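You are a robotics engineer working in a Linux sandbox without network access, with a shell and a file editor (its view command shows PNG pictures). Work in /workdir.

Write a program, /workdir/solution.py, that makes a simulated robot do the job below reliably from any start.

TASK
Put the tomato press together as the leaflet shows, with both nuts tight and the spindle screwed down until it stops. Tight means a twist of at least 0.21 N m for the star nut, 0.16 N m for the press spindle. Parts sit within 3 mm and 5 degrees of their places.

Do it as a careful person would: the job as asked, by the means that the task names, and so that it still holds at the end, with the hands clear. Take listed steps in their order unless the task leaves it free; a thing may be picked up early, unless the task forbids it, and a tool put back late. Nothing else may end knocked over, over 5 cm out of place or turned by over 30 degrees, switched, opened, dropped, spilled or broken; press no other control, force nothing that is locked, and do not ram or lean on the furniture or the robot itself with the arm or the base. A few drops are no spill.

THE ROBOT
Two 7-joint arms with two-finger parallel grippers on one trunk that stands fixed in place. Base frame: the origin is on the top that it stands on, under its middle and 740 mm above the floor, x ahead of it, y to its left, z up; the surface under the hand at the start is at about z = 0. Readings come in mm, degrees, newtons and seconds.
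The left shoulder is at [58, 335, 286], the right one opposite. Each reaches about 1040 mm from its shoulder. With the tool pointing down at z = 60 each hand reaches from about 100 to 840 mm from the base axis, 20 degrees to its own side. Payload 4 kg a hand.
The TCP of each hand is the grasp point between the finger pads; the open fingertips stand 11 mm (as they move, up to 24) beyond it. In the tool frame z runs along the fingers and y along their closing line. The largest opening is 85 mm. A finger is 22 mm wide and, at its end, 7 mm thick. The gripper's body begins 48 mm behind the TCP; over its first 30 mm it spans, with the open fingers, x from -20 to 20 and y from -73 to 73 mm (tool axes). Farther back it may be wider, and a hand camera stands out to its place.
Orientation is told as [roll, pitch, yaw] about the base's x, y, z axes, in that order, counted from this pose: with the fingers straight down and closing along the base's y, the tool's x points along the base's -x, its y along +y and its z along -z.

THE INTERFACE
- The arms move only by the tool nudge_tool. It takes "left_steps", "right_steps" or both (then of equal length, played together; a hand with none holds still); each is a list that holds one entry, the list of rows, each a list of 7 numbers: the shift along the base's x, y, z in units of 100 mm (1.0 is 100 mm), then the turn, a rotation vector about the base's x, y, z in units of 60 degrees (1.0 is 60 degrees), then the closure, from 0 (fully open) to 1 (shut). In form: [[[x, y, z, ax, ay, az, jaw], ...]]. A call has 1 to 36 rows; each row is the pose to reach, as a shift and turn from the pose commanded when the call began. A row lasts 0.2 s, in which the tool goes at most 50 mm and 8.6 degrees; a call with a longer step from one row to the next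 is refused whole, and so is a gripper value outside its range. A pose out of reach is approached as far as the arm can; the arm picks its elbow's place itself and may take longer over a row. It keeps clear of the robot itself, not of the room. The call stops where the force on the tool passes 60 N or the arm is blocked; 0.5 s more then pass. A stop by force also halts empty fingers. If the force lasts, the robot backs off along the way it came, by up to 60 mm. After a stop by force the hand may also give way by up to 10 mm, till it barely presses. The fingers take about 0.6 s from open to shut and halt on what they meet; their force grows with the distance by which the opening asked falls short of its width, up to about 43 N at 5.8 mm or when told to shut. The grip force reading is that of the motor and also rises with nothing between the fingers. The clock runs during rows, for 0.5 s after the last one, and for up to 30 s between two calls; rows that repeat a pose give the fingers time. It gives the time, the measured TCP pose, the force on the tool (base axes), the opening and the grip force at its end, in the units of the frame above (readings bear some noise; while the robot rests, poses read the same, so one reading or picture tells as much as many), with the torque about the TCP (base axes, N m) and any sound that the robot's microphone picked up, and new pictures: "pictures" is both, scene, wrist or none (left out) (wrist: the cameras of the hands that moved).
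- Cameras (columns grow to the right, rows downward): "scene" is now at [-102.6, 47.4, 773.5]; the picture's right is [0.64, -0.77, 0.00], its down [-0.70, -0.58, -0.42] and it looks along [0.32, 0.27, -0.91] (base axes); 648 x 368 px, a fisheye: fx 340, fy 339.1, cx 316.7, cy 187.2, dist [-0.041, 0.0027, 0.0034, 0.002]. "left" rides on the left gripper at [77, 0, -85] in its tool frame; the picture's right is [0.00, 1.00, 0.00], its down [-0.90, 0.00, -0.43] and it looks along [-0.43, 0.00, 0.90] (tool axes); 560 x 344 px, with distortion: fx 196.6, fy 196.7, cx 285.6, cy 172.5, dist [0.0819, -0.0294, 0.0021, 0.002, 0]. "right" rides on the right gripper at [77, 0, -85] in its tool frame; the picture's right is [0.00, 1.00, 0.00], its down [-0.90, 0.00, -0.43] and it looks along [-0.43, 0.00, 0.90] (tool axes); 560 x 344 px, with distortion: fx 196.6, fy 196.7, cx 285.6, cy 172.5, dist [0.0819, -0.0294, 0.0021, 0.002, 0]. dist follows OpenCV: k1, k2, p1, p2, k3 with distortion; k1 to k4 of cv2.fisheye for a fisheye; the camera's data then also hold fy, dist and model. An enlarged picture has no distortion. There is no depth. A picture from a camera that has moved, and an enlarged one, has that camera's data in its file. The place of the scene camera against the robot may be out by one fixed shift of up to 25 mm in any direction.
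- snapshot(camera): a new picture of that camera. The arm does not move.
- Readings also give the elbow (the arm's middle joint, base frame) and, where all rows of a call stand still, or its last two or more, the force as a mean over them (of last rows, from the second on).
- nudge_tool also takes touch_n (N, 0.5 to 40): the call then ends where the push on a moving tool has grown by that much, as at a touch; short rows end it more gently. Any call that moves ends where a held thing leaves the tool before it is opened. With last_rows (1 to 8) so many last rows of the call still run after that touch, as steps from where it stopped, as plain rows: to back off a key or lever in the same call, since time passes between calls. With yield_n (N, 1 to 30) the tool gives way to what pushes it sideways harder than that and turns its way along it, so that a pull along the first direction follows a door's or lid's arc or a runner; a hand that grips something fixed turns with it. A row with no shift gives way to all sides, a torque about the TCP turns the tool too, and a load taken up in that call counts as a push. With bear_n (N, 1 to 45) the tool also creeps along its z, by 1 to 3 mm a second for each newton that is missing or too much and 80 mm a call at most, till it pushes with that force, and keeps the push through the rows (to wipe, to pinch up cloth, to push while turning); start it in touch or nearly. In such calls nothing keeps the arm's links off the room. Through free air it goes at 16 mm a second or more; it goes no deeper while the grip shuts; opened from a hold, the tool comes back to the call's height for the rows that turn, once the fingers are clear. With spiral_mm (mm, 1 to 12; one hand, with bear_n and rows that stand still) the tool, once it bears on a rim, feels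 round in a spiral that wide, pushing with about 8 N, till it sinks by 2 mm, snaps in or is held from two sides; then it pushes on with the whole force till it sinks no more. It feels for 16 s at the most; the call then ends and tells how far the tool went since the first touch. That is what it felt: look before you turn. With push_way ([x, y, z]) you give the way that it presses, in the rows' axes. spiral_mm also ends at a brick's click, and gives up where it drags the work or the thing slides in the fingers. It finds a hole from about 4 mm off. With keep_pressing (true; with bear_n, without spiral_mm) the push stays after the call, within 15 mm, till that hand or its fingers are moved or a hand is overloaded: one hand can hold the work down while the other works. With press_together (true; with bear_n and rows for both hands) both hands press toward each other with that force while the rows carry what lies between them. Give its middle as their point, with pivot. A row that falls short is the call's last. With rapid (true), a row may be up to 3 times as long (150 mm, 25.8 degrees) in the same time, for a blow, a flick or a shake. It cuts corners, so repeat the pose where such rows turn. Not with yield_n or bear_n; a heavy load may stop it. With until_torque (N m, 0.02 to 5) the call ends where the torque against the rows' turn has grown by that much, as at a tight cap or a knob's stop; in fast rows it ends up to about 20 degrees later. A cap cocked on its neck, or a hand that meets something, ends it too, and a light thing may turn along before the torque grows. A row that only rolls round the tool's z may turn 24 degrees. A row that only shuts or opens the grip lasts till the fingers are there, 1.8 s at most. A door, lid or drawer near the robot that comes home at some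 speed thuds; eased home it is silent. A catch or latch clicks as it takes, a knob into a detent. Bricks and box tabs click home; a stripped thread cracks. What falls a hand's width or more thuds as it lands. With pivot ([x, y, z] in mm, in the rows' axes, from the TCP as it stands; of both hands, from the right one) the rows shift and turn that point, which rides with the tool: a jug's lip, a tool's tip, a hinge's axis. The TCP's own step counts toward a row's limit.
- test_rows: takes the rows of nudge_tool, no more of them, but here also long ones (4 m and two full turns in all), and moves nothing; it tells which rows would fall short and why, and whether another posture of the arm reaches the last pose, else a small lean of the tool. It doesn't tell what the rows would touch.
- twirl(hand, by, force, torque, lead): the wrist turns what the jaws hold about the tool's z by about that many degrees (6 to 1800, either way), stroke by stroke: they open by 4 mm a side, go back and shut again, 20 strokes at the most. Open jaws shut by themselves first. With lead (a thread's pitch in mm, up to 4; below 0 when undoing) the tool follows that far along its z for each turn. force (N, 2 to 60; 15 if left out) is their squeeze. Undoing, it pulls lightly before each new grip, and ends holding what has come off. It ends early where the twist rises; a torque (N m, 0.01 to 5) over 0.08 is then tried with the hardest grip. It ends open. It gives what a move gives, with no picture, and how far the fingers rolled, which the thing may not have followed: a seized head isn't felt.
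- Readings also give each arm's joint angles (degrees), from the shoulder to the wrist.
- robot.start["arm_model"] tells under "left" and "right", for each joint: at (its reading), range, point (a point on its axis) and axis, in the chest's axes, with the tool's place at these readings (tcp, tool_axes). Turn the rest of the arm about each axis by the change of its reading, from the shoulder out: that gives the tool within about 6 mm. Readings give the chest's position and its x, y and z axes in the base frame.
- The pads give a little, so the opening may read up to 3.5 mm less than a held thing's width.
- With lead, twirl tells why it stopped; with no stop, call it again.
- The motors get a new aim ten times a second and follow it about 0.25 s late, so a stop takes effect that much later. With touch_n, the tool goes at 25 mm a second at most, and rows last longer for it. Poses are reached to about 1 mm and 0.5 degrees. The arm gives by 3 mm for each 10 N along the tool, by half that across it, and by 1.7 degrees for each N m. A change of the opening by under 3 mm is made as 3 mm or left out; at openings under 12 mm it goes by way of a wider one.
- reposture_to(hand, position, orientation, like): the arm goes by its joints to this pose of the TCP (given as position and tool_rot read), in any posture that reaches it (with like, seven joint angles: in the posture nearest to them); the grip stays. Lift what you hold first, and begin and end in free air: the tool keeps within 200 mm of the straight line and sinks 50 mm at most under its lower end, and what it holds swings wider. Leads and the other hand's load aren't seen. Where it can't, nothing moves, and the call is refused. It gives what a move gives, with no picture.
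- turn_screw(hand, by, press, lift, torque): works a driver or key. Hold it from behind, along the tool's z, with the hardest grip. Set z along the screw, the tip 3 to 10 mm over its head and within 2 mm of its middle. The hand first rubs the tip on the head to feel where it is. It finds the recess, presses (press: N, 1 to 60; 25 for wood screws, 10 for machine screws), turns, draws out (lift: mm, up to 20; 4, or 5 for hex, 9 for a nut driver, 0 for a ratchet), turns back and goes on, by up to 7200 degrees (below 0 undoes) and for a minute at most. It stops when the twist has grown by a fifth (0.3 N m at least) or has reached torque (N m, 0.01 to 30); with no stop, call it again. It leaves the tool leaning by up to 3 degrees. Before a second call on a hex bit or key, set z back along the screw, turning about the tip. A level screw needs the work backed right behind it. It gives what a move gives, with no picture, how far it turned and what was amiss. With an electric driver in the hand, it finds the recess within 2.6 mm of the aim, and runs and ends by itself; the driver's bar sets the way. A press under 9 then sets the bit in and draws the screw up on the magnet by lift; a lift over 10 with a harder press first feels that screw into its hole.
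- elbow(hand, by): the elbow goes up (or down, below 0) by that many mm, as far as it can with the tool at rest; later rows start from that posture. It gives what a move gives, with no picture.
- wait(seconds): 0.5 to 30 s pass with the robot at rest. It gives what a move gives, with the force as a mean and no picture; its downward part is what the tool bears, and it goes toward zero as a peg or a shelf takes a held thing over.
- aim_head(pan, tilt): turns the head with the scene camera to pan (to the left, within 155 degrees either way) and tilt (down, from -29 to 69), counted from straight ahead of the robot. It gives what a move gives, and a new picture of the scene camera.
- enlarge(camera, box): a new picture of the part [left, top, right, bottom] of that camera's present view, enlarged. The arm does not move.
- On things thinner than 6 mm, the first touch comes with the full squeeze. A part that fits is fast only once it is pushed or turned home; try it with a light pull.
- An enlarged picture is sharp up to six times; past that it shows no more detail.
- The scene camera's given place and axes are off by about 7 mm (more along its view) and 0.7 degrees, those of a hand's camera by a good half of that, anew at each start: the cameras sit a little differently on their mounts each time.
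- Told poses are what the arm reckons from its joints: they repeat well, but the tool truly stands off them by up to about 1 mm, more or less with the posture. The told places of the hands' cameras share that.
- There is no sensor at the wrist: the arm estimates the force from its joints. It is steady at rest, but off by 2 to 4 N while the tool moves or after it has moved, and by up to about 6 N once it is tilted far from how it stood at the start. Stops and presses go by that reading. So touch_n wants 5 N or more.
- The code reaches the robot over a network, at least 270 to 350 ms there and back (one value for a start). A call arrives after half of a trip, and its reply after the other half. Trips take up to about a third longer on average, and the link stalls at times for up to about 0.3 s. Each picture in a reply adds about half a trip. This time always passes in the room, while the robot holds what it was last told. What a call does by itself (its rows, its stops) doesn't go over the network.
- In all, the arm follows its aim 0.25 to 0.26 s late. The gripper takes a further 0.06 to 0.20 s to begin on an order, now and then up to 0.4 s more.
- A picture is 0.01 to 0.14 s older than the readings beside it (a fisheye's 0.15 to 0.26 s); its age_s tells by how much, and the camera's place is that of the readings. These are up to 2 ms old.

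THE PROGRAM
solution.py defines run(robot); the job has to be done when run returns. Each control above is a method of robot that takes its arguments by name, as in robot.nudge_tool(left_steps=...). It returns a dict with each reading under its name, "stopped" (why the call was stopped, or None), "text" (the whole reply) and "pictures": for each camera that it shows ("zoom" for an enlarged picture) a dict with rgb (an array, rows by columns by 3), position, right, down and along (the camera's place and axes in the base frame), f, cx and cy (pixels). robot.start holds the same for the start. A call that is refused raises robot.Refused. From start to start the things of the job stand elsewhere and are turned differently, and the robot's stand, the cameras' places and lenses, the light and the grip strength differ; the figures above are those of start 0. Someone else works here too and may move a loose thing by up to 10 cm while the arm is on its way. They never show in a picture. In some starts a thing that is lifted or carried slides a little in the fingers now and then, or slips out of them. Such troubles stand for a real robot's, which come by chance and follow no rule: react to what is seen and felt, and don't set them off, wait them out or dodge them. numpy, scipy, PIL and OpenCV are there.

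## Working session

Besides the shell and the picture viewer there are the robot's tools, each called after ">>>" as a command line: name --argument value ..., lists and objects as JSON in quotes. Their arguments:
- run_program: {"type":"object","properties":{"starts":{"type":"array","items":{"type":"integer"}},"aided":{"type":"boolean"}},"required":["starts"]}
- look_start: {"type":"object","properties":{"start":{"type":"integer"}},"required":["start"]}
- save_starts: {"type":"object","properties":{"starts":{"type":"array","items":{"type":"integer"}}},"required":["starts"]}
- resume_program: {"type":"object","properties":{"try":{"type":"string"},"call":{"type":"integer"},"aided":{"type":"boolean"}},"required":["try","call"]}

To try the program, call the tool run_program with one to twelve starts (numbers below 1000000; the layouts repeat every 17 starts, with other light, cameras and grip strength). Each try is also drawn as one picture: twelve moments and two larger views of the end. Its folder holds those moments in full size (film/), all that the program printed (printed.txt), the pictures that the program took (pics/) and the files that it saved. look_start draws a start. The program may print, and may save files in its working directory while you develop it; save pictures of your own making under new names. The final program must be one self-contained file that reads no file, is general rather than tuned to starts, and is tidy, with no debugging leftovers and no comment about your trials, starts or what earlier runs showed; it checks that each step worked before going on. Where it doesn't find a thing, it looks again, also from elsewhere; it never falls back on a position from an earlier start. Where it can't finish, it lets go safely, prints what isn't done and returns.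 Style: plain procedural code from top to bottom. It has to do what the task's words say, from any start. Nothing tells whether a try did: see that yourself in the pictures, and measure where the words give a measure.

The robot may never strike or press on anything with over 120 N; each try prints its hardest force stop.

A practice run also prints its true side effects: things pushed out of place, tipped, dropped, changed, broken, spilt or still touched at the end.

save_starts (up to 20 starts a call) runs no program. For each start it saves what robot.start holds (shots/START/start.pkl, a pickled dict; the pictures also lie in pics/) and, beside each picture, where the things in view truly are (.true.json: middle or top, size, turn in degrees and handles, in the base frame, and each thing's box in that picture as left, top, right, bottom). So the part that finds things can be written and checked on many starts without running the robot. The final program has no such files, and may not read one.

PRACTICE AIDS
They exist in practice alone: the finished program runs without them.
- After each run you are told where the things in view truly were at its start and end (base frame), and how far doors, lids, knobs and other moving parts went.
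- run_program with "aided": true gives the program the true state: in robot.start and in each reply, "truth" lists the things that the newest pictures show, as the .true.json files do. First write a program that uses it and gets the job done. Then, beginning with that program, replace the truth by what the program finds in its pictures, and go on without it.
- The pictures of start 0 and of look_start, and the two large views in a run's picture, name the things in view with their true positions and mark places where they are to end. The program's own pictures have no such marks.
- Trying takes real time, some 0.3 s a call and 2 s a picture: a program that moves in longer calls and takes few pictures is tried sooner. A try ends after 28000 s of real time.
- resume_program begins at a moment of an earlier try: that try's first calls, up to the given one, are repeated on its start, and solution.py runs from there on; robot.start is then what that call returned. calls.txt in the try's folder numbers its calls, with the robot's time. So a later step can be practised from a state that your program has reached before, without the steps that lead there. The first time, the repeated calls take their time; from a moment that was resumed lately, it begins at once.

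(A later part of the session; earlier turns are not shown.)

```bash
cd /workdir; cat src/d_arm.py src/e_parts.py
```

```text
# ---------------------------------------------------------------- the arms

SIDE = {'left': 1, 'right': -1}
OTHER_HAND = {'left': 'right', 'right': 'left'}


def arm_foot(hand):
    return np.array(S['arm'][hand]['point'][0][:2])


@functools.cache
def joint_table(hand):
    """For each joint: its reading in the arm's model, a point on its axis, the axis, and that as a cross product."""
    model = S['arm'][hand]
    axes = unit(np.array(model['axis'], float))
    return [(at, np.array(point), axis, np.cross(np.eye(3), axis)) for at, point, axis in zip(model['at'], model['point'], axes)]


def forward(hand, q):
    """Tool poses, joint places and joint axes for a stack of joint angles."""
    rot, move = np.eye(3) * np.ones((len(q), 1, 1)), S['chest']
    places, axes = np.zeros((2, len(q), 7, 3))
    for j, (at, point, axis, cross) in enumerate(joint_table(hand)):
        places[:, j], axes[:, j] = rot @ point + move, rot @ axis
        a = np.radians(q[:, j] - at)[:, None, None]
        rot = rot + rot @ (np.sin(a) * cross + (1 - np.cos(a)) * (cross @ cross))
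        move = places[:, j] - rot @ point
    tool = np.eye(4) * np.ones((len(q), 1, 1))
    tool[:, :3, :3] = rot @ np.array(S['arm'][hand]['tool_axes']).T
    tool[:, :3, 3] = rot @ np.array(S['arm'][hand]['tcp']) + move
    return tool, places, axes


def solve(hand, goals, q, rounds):
    """Joint angles for the goals by least joint motion from q, as the arm itself finds them."""
    limits = np.array(S['arm'][hand]['range']) + [2, -2]
    limits[3, 0] = 14
    for n in range(rounds + 1):
        tool, places, axes = forward(hand, q)
        error = np.hstack([(goals[..., :3, 3] - tool[:, :3, 3]) / 300, np.radians(rotvec(tool, goals))])
        if n == rounds or np.abs(error).max() < 2e-4:
            return q, 300 * np.linalg.norm(error, axis=1), places
        jac = np.concatenate([np.cross(axes, tool[:, None, :3, 3] - places) / 300, axes], 2)
        step = (jac @ np.linalg.solve(np.swapaxes(jac, 1, 2) @ jac + 5e-4 * np.eye(6), error[..., None]))[..., 0]
        step *= np.minimum(1, 0.4 / np.maximum(np.abs(step).max(1, keepdims=True), 1e-9))
        q = np.clip(q + np.degrees(step), limits[:, 0], limits[:, 1])


def tool_pose(hand):
    pose = shift(*S['read'][hand + '_position'])
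    pose[:3, :3] = Rotation.from_euler('xyz', S['read'][hand + '_tool_rot'], degrees=True).as_matrix() @ DOWN[:3, :3]
    return pose


def joints(hand):
    return np.array(S['read'][hand + '_joint angles'], float)


def gap(hand):
    return S['read'][hand + '_finger_gap']


def force(hand):
    return np.array(S['read'][hand + '_wrist_force'], float)


def line(a, b, mm=46.0, degrees=8.0):
    """Poses along the straight way from a to b, without a itself."""
    rot = rotvec(a, b)
    count = int(max(1, np.ceil(distance(a, b) / mm), np.ceil(np.linalg.norm(rot) / degrees)))
    poses = []
    for part in np.arange(1, count + 1) / count:
        pose = twist(np.r_[0, 0, 0, np.radians(rot) * part]) @ a
        pose[:3, 3] = a[:3, 3] + part * (b[:3, 3] - a[:3, 3])
        poses.append(pose)
    return poses



def command(name, **arguments):
    """Work one of the robot's controls. Returns why it stopped short or was refused, if so."""
    try:
        S['read'] = getattr(S['robot'], name)(**arguments)
    except S['robot'].Refused as refusal:
        log('  REFUSED', name, refusal)  #dev
        return str(refusal)
    if S['read']['stopped'] and 'as was asked' not in S['read']['stopped']: log('  STOPPED', name, S['read']['stopped'])  #dev
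    if 'sound' in S['read']['text'] or 'heard' in S['read']['text']: log('  SOUND', S['read']['text'][-200:])  #dev
    return S['read']['stopped']


def play(hand, poses, **options):
    """Send the hand through these poses. Returns why it stopped short, if it did."""
    poses = np.array(poses)
    while len(poses):
        start = tool_pose(hand)
        rows = np.c_[(poses[:36, :3, 3] - start[:3, 3]) / 100, rotvec(start, poses[:36]) / 60]
        steps = np.diff(np.vstack([np.zeros(6), rows]), axis=0)
        allowed = (np.linalg.norm(steps[:, :3], axis=1) < 0.499) & (np.linalg.norm(steps[:, 3:], axis=1) < 0.143)
        count = np.r_[allowed, False].argmin()
        if not count:
            return 'the arm fell short'
        rows = np.c_[rows[:count], np.full(count, S['jaw'][hand])]
        stopped = command('nudge_tool', **{hand + '_steps': [rows.tolist()]}, **options)
        if stopped:
            return stopped
        poses = poses[count:]
    return None


def aim_jaws(hand, opening):
    """The opening that the hand takes up during its next move."""
    S['jaw'][hand] = float(np.clip(1 - opening / 85, 0, 1))


def set_jaws(hand, opening):
    aim_jaws(hand, opening)
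    play(hand, [tool_pose(hand)] * 2)


# ---------------------------------------------------------------- the things

FLOOR = 18.0  # the inside of the base, above the table
POCKET = 61.2  # from the base's middle to that of a pocket
POST = 135.0  # from the base's middle to a post
POST_TOP = 88.2
TABLE_DEPTH = 814.0
STRETCH = 1300.0  # the length of table, from the wall, that the press's parts are laid out on


def circle(radius, z, corners=16, x=0.0):
    return closed(ring(radius, z, corners) + x * X), Z


def base_shape():
    """x runs along the posts and the spout points along -y."""
    solids = [drum(92, 0, 32, None, '', corners=24), drum(72, 32, 42, None, '', corners=10),
              cuboid(-20, 20, -114, -88, 0, 31, None, '')]
    lines = [(ring(radius, 32.3, 24, -75)[:-1], Z) for radius in (92.3, 87.7)] + [circle(73.7, 42.5, 10)]
    for k in range(10):
        outer, tab = np.array([[67.5, -18, 42.5], [67.5, 18, 42.5]]), closed(oblong(52, 54.9, -13.2, 13.2, 42.4))
        lines += [(apply(turn(Z, 18 + 36 * k), polygon), Z) for polygon in (outer, tab)]
    for side in (1, -1):
        solids += [cuboid(side * 92, side * 151, -22.4, 22.4, 0, 13.6, None, 'h'),
                   drum(9, 13.6, POST_TOP, None, 'sh', side * POST, 16), drum(3.9, POST_TOP, 112.1, None, 'sh', side * POST, 12)]
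        lines.append((np.array([[side * 23.3, -87, 32.3], [side * 9.5, -113, 32.3]]), Z))
    tops = np.vstack([ring(80, 32.5, 16), ring(35, 42.5, 8), grid([-140, -110, 110, 140], [-14, 14], [14])])
    return make_shape(solids, lines, spots=[(tops, Z, RED)])


def yoke_shape():
    solids, lines = [drum(15.8, 39, 64, RED, corners=24)], [circle(7.7, 64)]
    for side in (1, -1):
        solids += [cuboid(side * 96, side * 150, -13.1, 13.1, 0, 11.8, RED),
                   slab([(side * x, z) for x, z in ((84, 0), (98, 0), (88, 49), (78, 55.5), (78, 40))], 11.3, RED),
                   slab([(side * x, z) for x, z in ((10, 40), (78, 40), (78, 55.5), (10, 59.8))], 11.3, RED, 'lh')]
        lines.append(circle(4.3, 11.8, 12, side * POST))
    return make_shape(solids, lines, 3)


def hoop_shape():
    """Segments of a ring; only the round edges show."""
    outer, inner = closed(ring(74.3, 0, 24)), closed(ring(55.5, 0, 24))
    sections = [np.array([a + 12 * Z, b, b + 16 * Z, a + 16 * Z]) for a, b in zip(inner, outer)]
    shape = make_shape([drum(74, 0, 16, corners=48)], [circle(55.5, 16, 48)], spots=[(ring(65, 16, 20), Z, PALE | DARK)])
    return dict(shape, solids=[loft(a, b) for a, b in zip(sections[:-1], sections[1:])])


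def stave_shape():
    """x runs across its width and z along its length."""
    ends = [loft(oblong(-16, 16, -5, 5, side * 46), oblong(-14.2, 14.2, -3.2, 3.2, side * 50), edges='sh') for side in (1, -1)]
    shape = make_shape([cuboid(-16, 16, -5, 5, -46, 46, WOOD)] + ends, step=2.5)
    return dict(shape, solids=[cuboid(-15.9, 15.9, -4.9, 4.9, -48, 48)])


def rack_shape():
    slots = [(closed(oblong(x - 17.2, x + 17.2, y - 6, y + 6, 26)), Z) for x, y in grid(span(-96, 96, 48), [-30, 30])]
    return make_shape([cuboid(-121.7, 121.7, -48, 48, 0, 26, BROWN)], slots)


def leaflet_shape():
    """The board leans back along x from its front edge."""
    board = np.array([[0, -210, 1], [0, 210, 1], [143, 210, 265], [143, -210, 265.0]])
    margin = np.array([[143 * part, y, 265 * part] for part, y in grid([0.06, 0.35, 0.65, 0.94], [-195, -105, 0, 105, 195])])
    return make_shape([slab([(-3, 0), (195, 0), (146, 280)], 213, None, '')], [(closed(board), Z)], 8, [(margin, Z, PALE | DARK)])


def room_shape():
    """From the table's rear corner at the wall: x runs to the railing and y into the wall."""
    outline = oblong(0, TABLE_DEPTH, -1900, 0, 0)[[0, 3, 2, 1]]
    wall, railing = cuboid(-1500, 1500, 0, 900, -100, 2000, None, ''), cuboid(TABLE_DEPTH + 15, TABLE_DEPTH + 200, -3000, 0, -100, 320, None, '')
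    return make_shape([wall, railing], [(outline + 0.5 * Z, Z)], 20)


def trunk_shape():
    mast = loft(oblong(-45, 25, -18, 18, 110), oblong(-190, -50, -25, 25, 850))
    return make_shape([drum(54, 0, 85, corners=16), cuboid(-125, 72, -33, 33, 80, 115), mast], step=500)


def finger_marks():
    """Edges of the open gripper that its own camera sees."""
    marks = [[[11, 44, 6], [11, 44, -26.5], [11, 49.1, -26.5], [11, 49.1, 7.3], [11, 44, 7.3]],
             [[-11, 42.6, 6], [-11, 42.6, -20]], [[7, 42.6, 11.1], [-6, 42.6, 11.1]],
             [[11, 0, -51], [11, 7.8, -48.9], [11, 15.1, -48.9], [11, 15.1, -51.4]],
             closed(ring(1.33, 0, 8))[:, [2, 0, 1]] + [11, 33.7, -53.5]]
    return make_shape([cuboid(-1, 1, -1, 1, -200, -199, None, '')],
                      [(np.array(mark, float) * [1, side, 1], X) for mark in marks for side in (1, -1)], 1.5)


SHAPES = dict(
    base=base_shape(), yoke=yoke_shape(), hoop=hoop_shape(), stave=stave_shape(), rack=rack_shape(),
    leaflet=leaflet_shape(), room=room_shape(), trunk=trunk_shape(), column=make_shape([drum(47, 0, 300, corners=12)], step=500),
    plate=make_shape([drum(50.5, 0, 12.2, WOOD), drum(16, 12.2, 55, WOOD), drum(6, 55, 66, None, 'ls', corners=16)],
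                     [circle(4.5, 68)], 2.5),
    block=make_shape([drum(20, 0, 43, WOOD), drum(17, 43, 44.8, PALE | DARK, 'h')], step=2),
    holder=make_shape([drum(30, 0, 35, BROWN)], [circle(7.5, 35)], 3),
    nut=make_shape([drum(8.5, 0, 8, None, 'ls', corners=16), drum(14.3, 8, 22, DARK)], [circle(3.9, 22, 12)], 1.5),
    spindle=make_shape([drum(6, 0, 50, None, 'ls', corners=16), drum(10, 50, 57.4, None, '', corners=12),
                        drum(25.7, 57.4, 71.4, DARK), drum(23, 71.4, 74, DARK, 'h')], step=2))


def resting(kind, rotation, support=0.0):
    """The pose of a thing so turned, with its middle over the origin and its lowest point at the support's height."""
    middle = apply(rotation, SHAPES[kind]['middle'][None])[0]
    return shift(-middle[0], -middle[1], support - apply(rotation, SHAPES[kind]['corners'])[:, 2].min()) @ rotation


# for each kind: a colour that it shows at a point, and the turn after which it looks the same
SIGNS = dict(base=(RED, (80, 0, 32), 360), yoke=(RED, (40, 0, 55), 180), rack=(BROWN, (0, 0, 26), 180),
             plate=(WOOD, (0, 0, 12), 0), hoop=(PALE | DARK, (65, 0, 16), 0), block=(WOOD | PALE, (0, 0, 30), 0),
             holder=(BROWN, (17, 0, 35), 0), spindle=(DARK, (0, 0, 64), 360), nut=(DARK, (0, 0, 15), 0),
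             stave=(WOOD, (0, 0, 0), 180))
# the ways a kind may rest, if not just upright on the table: its tilt about x and the height of its support
LYING = 71.6
RESTS = dict(spindle=[(LYING, 0), (0, 4)], stave=[(90, 0), (90, 12), (90, 26), (0, 0)])
COUNTS = dict(base=1, yoke=1, rack=1, plate=1, hoop=1, block=1, holder=1, spindle=1, nut=2, stave=10)

PARTS = ('plate', 'block', 'stave', 'hoop', 'yoke', 'nut', 'spindle')

MAP_SIZE = 420  # the table's map, in cells of 5 mm
CELLS = grid(np.arange(MAP_SIZE) * 5 - 700, np.arange(MAP_SIZE) * 5 - 700, [0])

ENTRY = dict(plate=23, block=13, stave=23, hoop=12, yoke=24, nut=3, spindle=3)  # how far over its seat a part first meets the press
THREADS = dict(nut=(1.25, 0.32, POST_TOP + 12), spindle=(3.0, 0.26, FLOOR + 102))  # pitch, twist (N m) and the height in the end


def seats_for(kind, place=0):
    """The poses, in the base's frame, that a part may have in the press; place tells which pocket or post."""
    if kind == 'stave':
        return np.array([turn(Z, 18 + 36 * place) @ shift(POCKET, 0, FLOOR + 50) @ turn(Z, yaw) @ turn(X, tilt)
                         for yaw, tilt in grid([90, 270], [0, 180])])
    x, z = dict(plate=(0, FLOOR), block=(0, FLOOR + 57), hoop=(0, FLOOR + 88), yoke=(0, POST_TOP),
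                nut=(POST * (1 - 2 * place), 109), spindle=(0, POST_TOP + 62))[kind]
    return np.array([shift(x, 0, z) @ turn(Z, yaw) for yaw in range(0, 360, 180 if kind == 'yoke' else 15)])
```

```bash
cd /workdir; cat src/j_handle.py src/k_job.py
```

```text
# ---------------------------------------------------------------- taking and setting down

def box_round(thing, margin):
    low, high, _ = bounds(thing)
    return grid(*zip(low - margin * (X + Y), high + margin * (X + Y)))


def examine(hand, thing, margin):
    """Look at a thing and at what is around it. Returns whether it is still there."""
    notice([look(hand, box_round(thing, margin))], thing)
    return known(thing)


def feel(hand, goal, newtons=8, via=None):
    """Go slowly to the goal, or till the hand meets something. Returns how far short it ended."""
    start = tool_pose(hand)
    play(hand, line(start, goal, 5) if via is None else line(start, via, 5, 3) + line(via, goal, 5), touch_n=newtons)
    log('  feel', (S['read']['stopped'] or '')[:17], (tool_pose(hand) - goal)[:3, 3], force(hand))  #dev
    return distance(tool_pose(hand), goal)


def draw_back(hand, length=APPROACH):
    play(hand, line(tool_pose(hand), tool_pose(hand) @ shift(0, 0, -length), 20))


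def approach(plan):
    """Look at a thing from above and from near by, and end with the hand before it. Returns the plan as it is then, or None."""
    hand, thing = plan['hand'], plan['thing']
    for height, margin in ((SAFE_HEIGHT, 110), (0, 20), (0, None)):
        tool = thing['pose'] @ plan['grip']['pose']
        near = tool @ shift(0, 0, -APPROACH)
        aim_jaws(hand, plan['grip']['opening'])
        if (distance(tool_pose(hand), near) > 6 or angle(tool_pose(hand), near) > 6) and not go_over(hand, tool, height, APPROACH):
            S['shunned'].append(tool)
            return None
        if margin:
            if not examine(hand, thing, margin):
                return None
            plan = plan_move(hand, thing, plan['seats']) or plan['aim'] == DRAGGING and plan_drag(hand, thing, plan['seats'])
            if not plan:
                return None
    return plan


def drag(plan):
    """Press the fingertips on a thing and draw it over the table."""
    hand, thing = plan['hand'], plan['thing']
    tool = thing['pose'] @ plan['grip']['pose']
    log(' drag', middle_of(thing), plan['slide'], 'lean', lean(tool), 'open', plan['grip']['opening'], check(thing))  #dev
    if feel(hand, shift(0, 0, -1) @ tool, via=tool @ shift(0, 0, 6 - APPROACH)) < 4:
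        start = tool_pose(hand)
        play(hand, [start] * 4 + line(start, shift(*plan['slide']) @ start, 6), bear_n=9, push_way=[0, 0, -1])
        log('  dragged', (tool_pose(hand) - start)[:3, 3], force(hand), S['read']['stopped'])  #dev
        thing.update(pose=shift(*(tool_pose(hand) - start)[:2, 3]) @ thing['pose'], blur=3.0)
    S['shunned'].append(tool)
    draw_back(hand)
    examine(hand, thing, 80)


def pick(plan):
    """Grip a thing and lift it. Returns whether the hand holds it."""
    hand, thing, grip = plan['hand'], plan['thing'], plan['grip']
    tool, shifts = thing['pose'] @ grip['pose'], way_out(hand, thing, grip)
    log(' pick', thing['kind'], hand, middle_of(thing), 'aim', plan['aim'], 'lean', lean(tool), 'open', grip['opening'], check(thing))  #dev
    if feel(hand, tool, via=tool @ shift(0, 0, 6 - APPROACH)) < 3:
        set_jaws(hand, 0)
        log('  gap', gap(hand), force(hand), (tool_pose(hand) - tool)[:3, 3])  #dev
        if -5 < gap(hand) - grip['width'] < 3:
            thing.update(hand=hand, grip=inv(grip['pose']), width=gap(hand), origin=thing['pose'])
            S['held'][hand] = thing
            corners = [tool_pose(hand)] + [shift(*step) @ tool for step in shifts]
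            play(hand, [pose for a, b in zip(corners[:-1], corners[1:]) for pose in line(a, b, 14)])
            log('  lifted', gap(hand), force(hand), S['read']['left_wrist_torque'])  #dev
            return still_held(hand)
        set_jaws(hand, max(grip['opening'], gap(hand) + 6))
    S['shunned'].append(tool)
    draw_back(hand)
    return False


def still_held(hand):
    """Whether the load is still between the fingers; if it isn't, it has to be found anew."""
    thing = S['held'][hand]
    if thing and gap(hand) < thing['width'] - 4:
        log('  lost', thing['kind'], gap(hand))  #dev
        forget(thing)
        S['held'][hand] = None
        notice([look(hand)])
    return S['held'][hand] is not None


def fit_load(thing, view):
    """The pose of a thing that may have slid or turned between the pads, and how well the view bears it out."""
    shape, tool = SHAPES[thing['kind']], view['tool']
    shifts = grid(span(-12, 12, 1), [0], span(-5, 17, 1)) @ tool[:3, :3].T
    free = thing['kind'] != 'nut'  # a nut is too short to show how it leans
    turned = [tool @ turn(Y, a) @ thing['grip'] for a in span(-15 * free, 15 * free, 1 if shape['radius'] > 60 else 2.5)]
    scores = np.array([edge_scores(shape, pose, shifts, view, 1 / grain(view, tool[:3, 3]), 200)[0] for pose in turned])
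    best = {len(turned) // 2, *np.argsort(-scores.max(1))[:3]}
    guesses = [tool @ thing['grip']] + [shift(*shifts[scores[n].argmax()]) @ turned[n] for n in best]
    fits = [fit(shape, guess, [view], [3, 0.4, 3, 0.3, 2 * free, 0.3], reaches=(2.5, 1.6, 1.0, 0.6, 0.4), frame=inv(guess) @ tool) for guess in guesses]
    return max(fits, key=lambda each: each[1] - 0.01 * angle(each[0], guesses[0]) - 0.003 * distance(each[0], guesses[0]))


def check_load(hand):
    """See how the load sits between the fingers. Returns whether it is there."""
    if not still_held(hand):
        return False
    thing = S['held'][hand]
    corners = apply(thing['grip'], SHAPES[thing['kind']]['corners'])
    view = look(hand, apply(tool_pose(hand), np.vstack([corners + 5 * X, corners + 12 * Z - 5 * X])))
    pose, support = fit_load(thing, view)
    change = inv(view['tool']) @ pose @ inv(thing['grip'])  #dev
    log('  load', thing['kind'], change[:3, 3], rotvec(np.eye(4), change), 'support', '%.2f' % support, check(dict(thing, pose=pose)))  #dev
    if support > 0.4:
        thing['grip'] = inv(view['tool']) @ pose
    return True


def let_go(hand, spare):
    """Open the fingers by this much and draw them off the load."""
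    thing = S['held'][hand]
    thing.update(pose=tool_pose(hand) @ thing['grip'], hand=None, blur=1.0)
    S['held'][hand] = None
    set_jaws(hand, max(thing['width'] + spare, gap(hand)))
    draw_back(hand)


def lower(hand, pose):
    """Set the load down at this pose, if the way there is clear and the place is still free."""
    thing = S['held'][hand]
    for height in (SAFE_HEIGHT, 18):
        if not go_over(hand, pose @ inv(thing['grip']), height):
            S['shunned'].append(pose @ inv(thing['grip']))
            return
        if not check_load(hand):
            return
        if height == SAFE_HEIGHT:
            notice([look(hand)])
            if pose is not thing['origin'] and load_room(hand, thing, pose[None])[0] < 5:
                return
    tool = pose @ inv(thing['grip'])
    play(hand, line(tool_pose(hand), shift(0, 0, 8) @ tool, 10))
    feel(hand, shift(0, 0, -1.5) @ tool, 6)
    if still_held(hand):
        let_go(hand, 12)
        thing['pose'] = pose


def set_down(plan):
    """Put the load on a free place from which the left hand can take it better, or else back where it was."""
    hand, thing = plan['hand'], plan['thing']
    for attempt in range(6):
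        if still_held(hand):
            pose = best_spot(hand, thing, dict(plan['grip'], pose=inv(thing['grip'])), tool_pose(hand), plan['aim'] or FINAL)[0]
            lower(hand, thing['origin'] if pose is None or attempt == 5 else pose)


# ---------------------------------------------------------------- mounting

def press_pose():
    return things('base')[0]['pose']


def press_top():
    return max(bounds(thing)[1][2] for thing in things('base') + S['seated'])


def locate_press(hand, seat):
    """Fit the base closely to a new picture that shows this seat, too. Returns whether it is where it was thought."""
    base = things('base')[0]
    marks = np.vstack([ring(95, 32, 12), grid([-POST - 12, POST + 12], [0], [14, 112]), seat[:3, 3] + grid(*[[-20, 20]] * 3)])
    view = look(hand, apply(base['pose'], marks))
    pose, support = fit(SHAPES['base'], shift(0, 0, -base['pose'][2, 3]) @ base['pose'], [view], [3, 3, 1, 0, 0, 2],
                        blocks_of(neighbours(base)), (5, 3, 2, 1.2, 0.8, 0.6))
    log('  base', (pose - base['pose'])[:3, 3], rotvec(base['pose'], pose), pose[2, 3], 'support', '%.2f' % support, check(dict(base, pose=pose)))  #dev
    if support > 0.45:
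        sort_colours(view)
        base.update(pose=spout_first(pose, [view]), blur=0.1)
        follow_base()
    else:
        notice([look(hand)], base)
    return support > 0.45


def height_over(hand, seat):
    """How far the load is above its seat."""
    return (inv(press_pose()) @ tool_pose(hand) @ S['held'][hand]['grip'])[2, 3] - seat[2, 3]


def bring_over(hand, seat):
    """Carry the load to just above where it meets the press, by way of two looks at both. Returns whether it is there."""
    thing = S['held'][hand]
    for _ in range(3):
        tool = press_pose() @ seat @ inv(thing['grip'])
        if not go_over(hand, tool, press_top() + 14):
            S['shunned'].append(tool)
            return False
        if not check_load(hand):
            return False
        if locate_press(hand, seat):
            break
        if not things('base'):
            return False
    else:
        return False
    tool = press_pose() @ seat @ inv(thing['grip'])
    play(hand, line(tool_pose(hand), shift(0, 0, tool_pose(hand)[2, 3] - tool[2, 3]) @ tool, 10))
    return feel(hand, shift(0, 0, ENTRY[thing['kind']] + 7) @ tool) < 3


def push_home(hand, seat):
    """Lower the load onto its seat, feeling round for it if it catches. Returns whether it went all the way."""
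    thing = S['held'][hand]
    entry = ENTRY[thing['kind']]
    for attempt in range(3):
        if not check_load(hand) or not locate_press(hand, seat):
            return False
        tool = press_pose() @ seat @ inv(thing['grip'])
        play(hand, line(tool_pose(hand), shift(0, 0, entry + 5) @ tool, 10))
        feel(hand, shift(0, 0, -18 if thing['kind'] == 'spindle' else -6) @ tool)
        log('  seat height', height_over(hand, seat))  #dev
        if height_over(hand, seat) > min(2.5, entry - 1) and still_held(hand):
            play(hand, [tool_pose(hand)] * 3, bear_n=10 + 3 * attempt, spiral_mm=3 + attempt, push_way=[0, 0, -1])
            log('  spiral', S['read']['text'][-300:], (inv(press_pose()) @ tool_pose(hand) @ thing['grip'])[:3, 3] - seat[:3, 3])  #dev
            if height_over(hand, seat) > 2.5:
                feel(hand, shift(0, 0, -6 - height_over(hand, seat)) @ tool_pose(hand))
        if not still_held(hand):
            return False
        if height_over(hand, seat) < 2.5:
            return True
        play(hand, line(tool_pose(hand), shift(0, 0, entry + 7 - height_over(hand, seat)) @ tool_pose(hand), 8))
    return False


def tighten(hand, kind):
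    """Screw down what is between the fingers. Returns whether it stopped with the twist that makes it tight."""
    pitch, torque, _ = THREADS[kind]
    for _ in range(6):
        stopped = command('twirl', hand=hand, by=1080, force=20, torque=torque, lead=pitch)
        log('  twirl', S['read']['text'][-170:], tool_pose(hand)[:3, 3], joints(hand), S['read']['left_wrist_torque'])  #dev
        if stopped:
            return 'torque asked' in stopped
    return False


def sits(hand, thing):
    """Whether a new picture shows a part on its seat."""
    view = look(hand, box_round(thing, 15))
    slack = [2, 2, 2, 1, 1, 1] if thing['kind'] in THREADS else [3, 3, 3, 2, 2, 2]
    pose, support = max((fit(SHAPES[thing['kind']], shift(0, 0, up) @ thing['pose'], [view], slack, blocks_of(neighbours(thing)))
                         for up in (0, 4, 8)), key=lambda each: each[1] - 0.01 * distance(each[0], thing['pose']))
    log('  sits', (inv(press_pose()) @ pose)[:3, 3] - thing['seat'][:3, 3], rotvec(thing['pose'], pose), 'support', '%.2f' % support, check(thing))  #dev
    return True


def mount(plan):
    """Put the load on its seat in the press. Returns whether it sits there."""
    hand, thing = plan['hand'], plan['thing']
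    seat, cost = best_seat(hand, thing, plan['grip'], tool_pose(hand), plan['seats'])
    if cost > 99 or not bring_over(hand, seat) or not push_home(hand, seat):
        return False
    if thing['kind'] in THREADS:
        thing['tight'] = tighten(hand, thing['kind'])
        seat = shift(0, 0, THREADS[thing['kind']][2] - seat[2, 3]) @ seat
    let_go(hand, 8)
    thing['seat'] = seat
    S['seated'].append(thing)
    follow_base()
    return sits(hand, thing)


# ---------------------------------------------------------------- the job

LOOKOUT_HEIGHT = 430.0
# for each hand, the lookouts round its arm's foot: bearing, distance and the fingers' lean
LOOKOUTS = dict(right=[(-5, 380, -20), (35, 380, -10), (72, 380, -5)],
                left=[(88, 430, -25), (70, 260, 0), (48, 430, -25), (8, 380, -15), (-35, 360, -5), (-62, 300, 5)])
PARKED = dict(right=(-30, 270), left=(60, 330))
JOB = [('plate', 0), ('block', 0)] + [('stave', n) for n in range(10)] + [('hoop', 0), ('yoke', 0), ('nut', 0), ('nut', 1), ('spindle', 0)]


def lookout(hand, bearing, reach, tilt=0):
    return from_polar(hand, [[bearing, reach, LOOKOUT_HEIGHT, 0, tilt, 0]])[0]


def park(hand):
    travel(hand, lookout(hand, *PARKED[hand]))
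    note_rest(hand)


def use(hand):
    """Get the other arm out of this one's way."""
    if S['active'] != hand:
        park(S['active'])
        S['active'] = hand


def survey():
    """Views of the whole table from both hands."""
    views = []
    for hand in ('right', 'left'):
        aim_jaws(hand, 0)
        for spot in LOOKOUTS[hand]:
            if travel(hand, lookout(hand, *spot)):
                views.append(look(hand))
        if hand == 'right':
            park(hand)
    return views


def begin(robot):
    """Learn where the cameras sit, raise the hands, and find the room and all that is on the table."""
    S.update(robot=robot, read=robot.start, arm=robot.start['arm_model'], chest=np.array(robot.start['chest position']),
             held=dict(left=None, right=None), jaw=dict(left=0.0, right=0.0), rods=dict(left=[], right=[]), seated=[], table={}, shunned=[], active='left', spout=np.zeros(3),
             clutter=np.full((MAP_SIZE, MAP_SIZE), 99, np.float32))
    S['things'] = [dict(kind='trunk', pose=np.eye(4))] + [dict(kind='column', arm=hand, pose=shift(*arm_foot(hand))) for hand in SIDE]
    S['camera'] = {hand: inv(tool_pose(hand)) @ camera_pose(robot.start['pictures'][hand]) for hand in SIDE}
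    for hand in SIDE:
        S['camera'][hand] = true_camera(hand, robot.enlarge(camera=hand, box=[135, 150, 435, 334])['pictures']['zoom'])[0]
        aim_jaws(hand, 0)
        play(hand, line(tool_pose(hand), shift(0, 0, LOOKOUT_HEIGHT - tool_pose(hand)[2, 3]) @ tool_pose(hand)))
    views = survey()
    learn_table_tone(views)
    for view in views:
        sort_colours(view)
    S['things'].append(find_room(views))
    S['things'] += find_leaflets(views)
    notice(views)
    map_clutter(views)


def search(kind):
    """Look over the table again, in more detail, till another thing of this kind shows. Returns whether one did."""
    before = loose(kind)
    for thing in before:
        thing['blur'] = 9.0
    for hand in SIDE:
        for spot in sorted(LOOKOUTS[hand], key=lambda spot: distance(lookout(hand, *spot), tool_pose(hand))):
            use(hand)
            aim_jaws(hand, 0)
            if travel(hand, lookout(hand, *spot)):
                whole = look(hand)
                quarters = [ground(whole, corner + grid([0, 230], [0, 135])) for corner in grid([70, 260], [10, 110])]
                notice([whole] + [look(hand, quarter) for quarter in quarters])
                if any(all(thing is not old for old in before) for thing in loose(kind)):
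                    return True
    return False


def choose(kind, seats):
    """The plan for the handiest thing of this kind, with the left hand if it can."""
    order = sorted(loose(kind), key=lambda thing: (lean(thing['pose']) > 45, np.linalg.norm(middle_of(thing)[:2] - arm_foot('left')) - 10 * middle_of(thing)[2]))
    for planner in (plan_move, plan_clearing, plan_drag):
        for hand in SIDE:
            for thing in order:
                plan = planner(hand, thing, seats)
                if plan:
                    return plan
    return None


def do_step(kind, place):
    """Bring a part of this kind to its place in the press. Returns whether it sits there."""
    S['shunned'], searches = [], 0
    for _ in range(16):
        plan = things('base') and choose(kind, seats_for(kind, place))
        if not plan:
            searches += 1
            if searches > 3:
                return False
            search(kind if things('base') else 'base')
            continue
        use(plan['hand'])
        plan = approach(plan)
        if plan and plan['aim'] == DRAGGING:
            drag(plan)
        elif plan and pick(plan):
            if not plan['aim'] and mount(plan):
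                return True
            set_down(plan)
            if S['held'][plan['hand']]:
                return False
    return False


def run(robot):
    begin(robot)
    for kind, place in JOB:
        log('STEP', kind, place)  #dev
        if not do_step(kind, place):
            print('Not done: the %s and what follows it.' % kind)
            break
    park(S['active'])
```

```bash
cd /workdir; cat src/f_move.py src/g_look.py
```

```text
# ---------------------------------------------------------------- room to move

def bounds(thing):
    """The corners of the box round a thing, and the inverse of its pose."""
    if thing.get('bounds', [None])[0] is not thing['pose']:
        corners = apply(thing['pose'], SHAPES[thing['kind']]['corners']).astype(np.float32)
        thing['bounds'] = thing['pose'], corners.min(0), corners.max(0), inv(thing['pose']).astype(np.float32)
    return thing['bounds'][1:]


def room_at(points, skip=(), most=20):
    """How far points are from the nearest thing on the table, up to the most."""
    flat = np.ascontiguousarray(points.reshape(-1, 3).T, np.float32)
    room = np.full(flat.shape[1], most, np.float32)
    low, high = flat.min(1) - most, flat.max(1) + most
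    for thing in S['things']:
        first, last, back = bounds(thing)
        if (first > high).any() or (last < low).any() or thing.get('hand') or any(thing is other for other in skip):
            continue
        near = np.flatnonzero(((flat > first[:, None] - most) & (flat < last[:, None] + most)).all(0))
        local = back[:3, :3] @ flat[:, near] + back[:3, 3:]
        for solid in SHAPES[thing['kind']]['solids'] if len(near) else []:
            close = np.flatnonzero(((local > solid['box'][0] - most) & (local < solid['box'][1] + most)).all(0))
            apart = (solid['planes'][:, :3] @ local[:, close] - solid['planes'][:, 3:]).max(0)
            room[near[close]] = np.minimum(room[near[close]], apart)
    return room.reshape(points.shape[:-1])


def clutter_room(points):
    """How far points are from the low things of no known kind."""
    cells = (points[..., 1::-1] - CELLS[0, :2]) / 5
    return np.maximum(lookup(S['clutter'], cells), points[..., 2] - 25)


def from_rod(points, a, b):
    """How far points are from the straight line between a and b."""
    along = (((points - a) * (b - a)).sum(-1) / np.square(b - a).sum(-1)).clip(0, 1)
    return np.linalg.norm(points - a - along[..., None] * (b - a), axis=-1)


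def note_rest(hand):
    """Note where an arm's links are while it waits."""
    tool, places, _ = forward(hand, joints(hand)[None])
    S['rods'][hand] = [(places[0, 1], places[0, 3], 55), (places[0, 3], places[0, 5], 55), (places[0, 5], tool[0, :3, 3], 90)]


def room_from_robot(points, hand):
    """How far points are from the other arm, where it last came to rest."""
    rods = S['rods'][OTHER_HAND[hand]]
    flat = np.ascontiguousarray(points.reshape(-1, 3).T)
    low, high = flat.min(1) - 130, flat.max(1) + 130
    return np.min([np.full(points.shape[:-1], 99.0)]
                  + [from_rod(points, a, b) - radius for a, b, radius in rods
                     if (np.maximum(a, b) > low).all() and (np.minimum(a, b) < high).all()], 0)


def hand_room(hand, poses, opening, skip=()):
    """The least room around the hand at each of these poses."""
    points, needs = hand_points(int(round(opening)))
    points = apply(poses, points)
    room = np.minimum(room_at(points, skip, 23), clutter_room(points))
    room = np.minimum(room, room_from_robot(points[:, ::3], hand).min(1)[:, None]) - needs
    return np.minimum(room.min(1), np.where(needs > 0, points[..., 2] + 2, 99).min(1))


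@functools.cache
def thing_points(kind):
    return skin(SHAPES[kind]['solids'], 9)


def load_room(hand, thing, poses, skip=()):
    """The least room around a carried thing at each of these poses of it."""
    points = apply(poses, thing_points(thing['kind']))
    return np.minimum(room_at(points, [thing, *skip]), room_from_robot(points, hand)).min(1)


def arm_room(hand, places):
    """The least room around the arm's links, for a stack of joint places."""
    parts = span(0, 1, 0.125)[:, None]
    links = [places[:, None, a] + parts * (places[:, None, b] - places[:, None, a]) for a, b in ((1, 3), (3, 5), (5, 6))]
    points = np.concatenate(links, 1)
    own = [thing for thing in S['things'] if thing.get('arm') == hand]
    room = np.minimum(np.minimum(room_at(points, own, 80), points[..., 2]), room_from_robot(points, hand))
    column = from_rod(links[2], np.r_[arm_foot(hand), 0], np.r_[arm_foot(hand), 300]) - 47
    return np.minimum(room.min(1), column.min(1)) - 50


# ---------------------------------------------------------------- travel

SAFE_HEIGHT = 128.0  # above all that may stand loose on the table


def to_polar(hand, poses):
    """Bearing and distance from the arm's foot, height, the fingers' lean (two parts) and the roll about them."""
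    out = poses[..., :2, 3] - arm_foot(hand)
    bearing = heading(out)
    local = Rotation.from_rotvec(-bearing[..., None] * Z, degrees=True).as_matrix() @ poses[..., :3, :3]
    swing = unit(np.cross(-Z, local[..., 2])) * np.degrees(np.arccos(-local[..., 2, 2:].clip(-1, 1)))
    upright = Rotation.from_rotvec(-swing, degrees=True).as_matrix() @ local
    return np.stack([bearing, np.linalg.norm(out, axis=-1), poses[..., 2, 3], swing[..., 0], swing[..., 1],
                     heading(upright[..., 0])], -1)


def from_polar(hand, polar):
    """The poses for a stack of such figures; at no roll the camera is on the outer side."""
    polar = np.array(polar, float)
    turns = [polar[:, :1] * Z, polar[:, 3:6] * [1, 1, 0], (polar[:, 5:] + 180) * Z]
    bearing, swing, roll = (Rotation.from_rotvec(t, degrees=True).as_matrix() for t in turns)
    poses = np.tile(np.eye(4), (len(polar), 1, 1))
    poses[:, :3, :3] = bearing @ swing @ roll @ DOWN[:3, :3]
    poses[:, :3, 3] = np.r_[arm_foot(hand), 0] + bearing[:, :, 0] * polar[:, 1:2] + polar[:, 2:3] * Z
    return poses


def postures(hand, poses):
    """Elbow-up joint angles for these poses, and what each costs; a pose out of reach costs 999."""
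    polar = to_polar(hand, poses)
    q = np.tile([0.0, 30, 0, 90, 0, 60, 0], (len(poses), 1))
    q[:, 0], q[:, 6] = -SIDE[hand] * polar[:, 0], -SIDE[hand] * polar[:, 5].clip(-150, 150)
    q, miss, places = solve(hand, poses, q, 14)
    limits = np.array(S['arm'][hand]['range'], float)
    limits[5, 0] = 0
    spare = np.minimum(q - limits[:, 0], limits[:, 1] - q)
    room = arm_room(hand, places)
    cost = np.maximum(0, 1 - spare / [20, 20, 100, 30, 60, 20, 25]).sum(1) + np.maximum(0, 1 - room / 25)
    return q, np.where((miss < 0.5) & (spare > [4, 4, 4, 2.2, 4, 4, 4]).all(1) & (room > 4), cost, 999)


def follows(hand, poses, q):
    """The joint angles after these poses if the arm can follow them from q, else None."""
    q, trail = q[None], []
    for pose in poses:
        q, miss, places = solve(hand, pose, q, 4)
        if miss[0] > 1.5:
            return None
        trail.append(places[0])
    return q[0] if not trail or arm_room(hand, np.array(trail)).min() > 0 else None


def way_room(hand, poses):
    """The least room around the hand and its load at each pose."""
    room = np.minimum(hand_room(hand, poses, max(gap(hand), 85 * (1 - S['jaw'][hand]))), poses[:, 2, 3] - 20)
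    thing = S['held'][hand]
    if thing:
        carried = poses @ thing['grip']
        room = np.min([room, load_room(hand, thing, carried), apply(carried, SHAPES[thing['kind']]['corners'])[..., 2].min(1)], 0)
    return room


def is_clear(hand, poses, growth=0.25):
    """Whether the hand has room on this way; it needs less near the ends if it is tight there."""
    room = way_room(hand, poses)
    needs = [min(room[end], 6) - 2 + growth * (distance(poses, poses[end]) + angle(poses, poses[end])) for end in (0, -1)]
    return (room >= np.minimum(np.minimum(*needs), 16)).all()


def lowest(hand, tool):
    """The height of the lowest point of the hand and its load."""
    points, thing = hand_points(int(round(gap(hand))))[0], S['held'][hand]
    if thing:
        points = np.vstack([points, apply(thing['grip'], SHAPES[thing['kind']]['corners'])])
    return apply(tool, points)[:, 2].min()


def eased(fine):
    """Rows along these closely spaced poses that start and end gently."""
    length = np.r_[0, np.cumsum(np.maximum(distance(fine[:-1], fine[1:]) / 43, angle(fine[:-1], fine[1:]) / 7.2))]
    steps = np.r_[0.4, np.ones(max(0, int(np.ceil(length[-1] - 1.25)))), 0.6, 0.25]
    index = np.interp(np.cumsum(steps) / steps.sum() * length[-1], length, np.arange(len(fine)))
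    return list(fine[np.round(index).astype(int)]) if length[-1] > 0.005 else []


def way_up(hand, pose, q, height):
    """The end of a straight way up from this pose, with nothing lower than the height, and the joint angles there; or None."""
    rise = max(0.0, height - lowest(hand, pose))
    outward, back = unit(pose[:3, 3] * [1, 1, 0] - np.r_[arm_foot(hand), 0]), -pose[:3, 2] * [1, 1, 0]
    across = np.cross(Z, outward)
    for aside in (0 * X, back, -0.5 * outward, 0.5 * outward, 0.6 * across, -0.6 * across, 2 * back, -1.2 * outward, 1.2 * outward):
        top = shift(*rise * (Z + aside)) @ pose
        poses = np.array([pose] + line(pose, top, 20))
        angles = follows(hand, poses, q)
        if angles is not None and is_clear(hand, poses, 0):
            return top, angles
    return None


def way_by_rows(hand, start, goal, q, like, heights):
    """The shortest clear way round the arm's foot, at one of the heights, that ends near a posture; or None."""
    first, last = to_polar(hand, start), to_polar(hand, goal)
    last[5] += 360 * np.round((first[5] - SIDE[hand] * (like[6] - q[6]) - last[5]) / 360)
    for height in heights:
        stops = [first] + [np.r_[end[:2], height, end[3:]] for end in (first, last) if height] + [last]
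        poses = [pose for a, b in zip(stops[:-1], stops[1:]) for pose in eased(from_polar(hand, a + span(0, 1, 0.002)[:, None] * (b - a)))]
        if is_clear(hand, np.array([start] + poses + [goal])):
            angles = follows(hand, poses, q)
            if angles is not None and np.abs(angles - like)[[1, 3, 5]].max() < 8 and np.abs(angles - like).max() < 40:
                return poses
    return None


def way_by_joints(hand, start, goal):
    """Postures that lead from one to another, if need be by way of a raised or a folded arm; or None."""
    stops = [[None] + [np.r_[-SIDE[hand] * to_polar(hand, forward(hand, q[None])[0][0])[0], middle, q[6]]
                       for middle in ([-2, 0, 84, 0, 88], [-24, 0, 112, 0, 92])] for q in (start, goal)]
    ways = [[q for q in (start, first, last, goal) if q is not None] for first in stops[0] for last in stops[1]]
    for way in sorted(ways, key=lambda way: np.abs(np.diff(way, axis=0)).max(1).sum()):
        legs = list(zip(way[:-1], way[1:]))
        tools, places, _ = forward(hand, np.vstack([np.linspace(a, b, 2 + int(np.abs(b - a).max() / 3)) for a, b in legs]))
        if is_clear(hand, tools) and arm_room(hand, places).min() > 0:
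            return [q for a, b in legs for q in np.linspace(a, b, 2 + int(np.abs(b - a)[:6].max() / 60))[1:]]
    return None


def reposture(hand, q):
    """Move the arm by its joints. Returns whether it got there."""
    pose = forward(hand, q[None])[0][0]
    orientation = Rotation.from_matrix(pose[:3, :3] @ DOWN[:3, :3]).as_euler('xyz', degrees=True)
    return not command('reposture_to', hand=hand, position=pose[:3, 3].tolist(), orientation=orientation.tolist(), like=q.tolist())


def straight(a, b):
    return eased(np.array([a] + line(a, b, 1, 0.2)))


def travel(hand, goal, like=None):
    """Take the hand to the goal through free air, to end near a posture. Returns whether it got there."""
    start = tool_pose(hand)
    like = postures(hand, goal[None])[0][0] if like is None else like
    poses = way_by_rows(hand, start, goal, joints(hand), like, [None])
    if poses is None:
        up, down = way_up(hand, start, joints(hand), SAFE_HEIGHT), way_up(hand, goal, like, SAFE_HEIGHT)
        if not up:
            draw_back(hand)
        if not up or not down:
            log('  no way', 'up' if not up else 'down', to_polar(hand, start), to_polar(hand, goal))  #dev
            return False
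        top = max(up[0][2, 3], down[0][2, 3])
        across = way_by_rows(hand, up[0], down[0], up[1], down[1], [None, top] + [z for z in (200, 270, 350, 430) if z > top + 20])
        if across is None:
            stops = way_by_joints(hand, up[1], down[1])
            log('  by joints', stops and len(stops), joints(hand).round(), like.round())  #dev
            if not stops or play(hand, straight(start, up[0])) or not all(reposture(hand, q) for q in stops):
                return False
            poses = straight(tool_pose(hand), goal)
        else:
            poses = straight(start, up[0]) + across + straight(down[0], goal)
    return not play(hand, poses) and distance(tool_pose(hand), goal) < 6


def go_over(hand, tool, height, back=0.0):
    """Travel to above this pose of the tool, drawn back along the fingers, with nothing lower than the height."""
    near = tool @ shift(0, 0, -back)
    q = follows(hand, line(tool, near), postures(hand, tool[None])[0][0])
    top = q is not None and way_up(hand, near, q, height)
    return bool(top) and travel(hand, *top)


# ---------------------------------------------------------------- looking

def camera_pose(picture):
    pose = shift(*picture['position'])
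    pose[:3, :3] = np.array([picture['right'], picture['down'], picture['along']]).T
    return pose


def make_view(hand, tool, picture, opening):
    """A picture with its camera's place; 'open' marks the pixels that the hand leaves free."""
    camera = tool @ S['camera'][hand]
    view = dict(eye=camera[:3, 3], axes=camera[:3, :3], f=picture['f'], centre=np.array([picture['cx'], picture['cy']]) - 0.5,
                tone=tones(picture['rgb']), tool=tool, hand=hand)
    view['rgb'] = picture['rgb']  #dev
    view['open'] = np.pad(np.ones(np.array(picture['rgb'].shape[:2]) - 4, np.uint8), 2)
    if opening is not None:
        view['open'] &= ~covered(view, [(hand_solids(opening, 15)[:7] + [cuboid(0, 38, -24, 24, -100, -66)], tool)], 2)
    return view


def look(hand, points=None):
    """A view from the hand's camera, enlarged so far that it still holds these points."""
    lens = S['robot'].start['pictures'][hand]
    size = np.array(lens['rgb'].shape[1::-1])
    low, high = np.zeros(2), size
    if points is not None:
        local = apply(inv(tool_pose(hand) @ S['camera'][hand]), points)
        pixels = (1.03 * lens['f'] * local[:, :2] / np.maximum(local[:, 2:], 1) + [lens['cx'], lens['cy']]).clip(0, size)
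        half = size / 2 * np.clip(((np.ptp(pixels, axis=0) + 8) / size).max(), 1 / 6, 1)
        middle = ((pixels.min(0) + pixels.max(0)) / 2).clip(half, size - half)
        low, high = middle - half, middle + half
    reply = S['robot'].enlarge(camera=hand, box=np.round(np.r_[low, high]).astype(int).tolist())
    for thing in filter(None, S['held'].values()):
        thing['pose'] = tool_pose(thing['hand']) @ thing['grip']
    keep(hand, reply)  #dev
    return make_view(hand, tool_pose(hand), reply['pictures']['zoom'], gap(hand))


def true_camera(hand, picture):
    """Where the camera sits on the tool, from a picture of the open fingers."""
    view, marks = make_view(hand, tool_pose(hand), picture, None), finger_marks()
    shifts = grid(*[span(-14, 14, 0.9)] * 3)
    best = shifts[edge_scores(marks, view['tool'], shifts @ view['tool'][:3, :3].T, view, 3, 200)[0].argmax()]
    seen, support = fit(marks, view['tool'] @ shift(*best), [view], [2, 2, 2, 0.15, 0.15, 0.15], reaches=(1, 0.7, 0.5, 0.4))
    return inv(seen) @ view['tool'] @ S['camera'][hand], support
```

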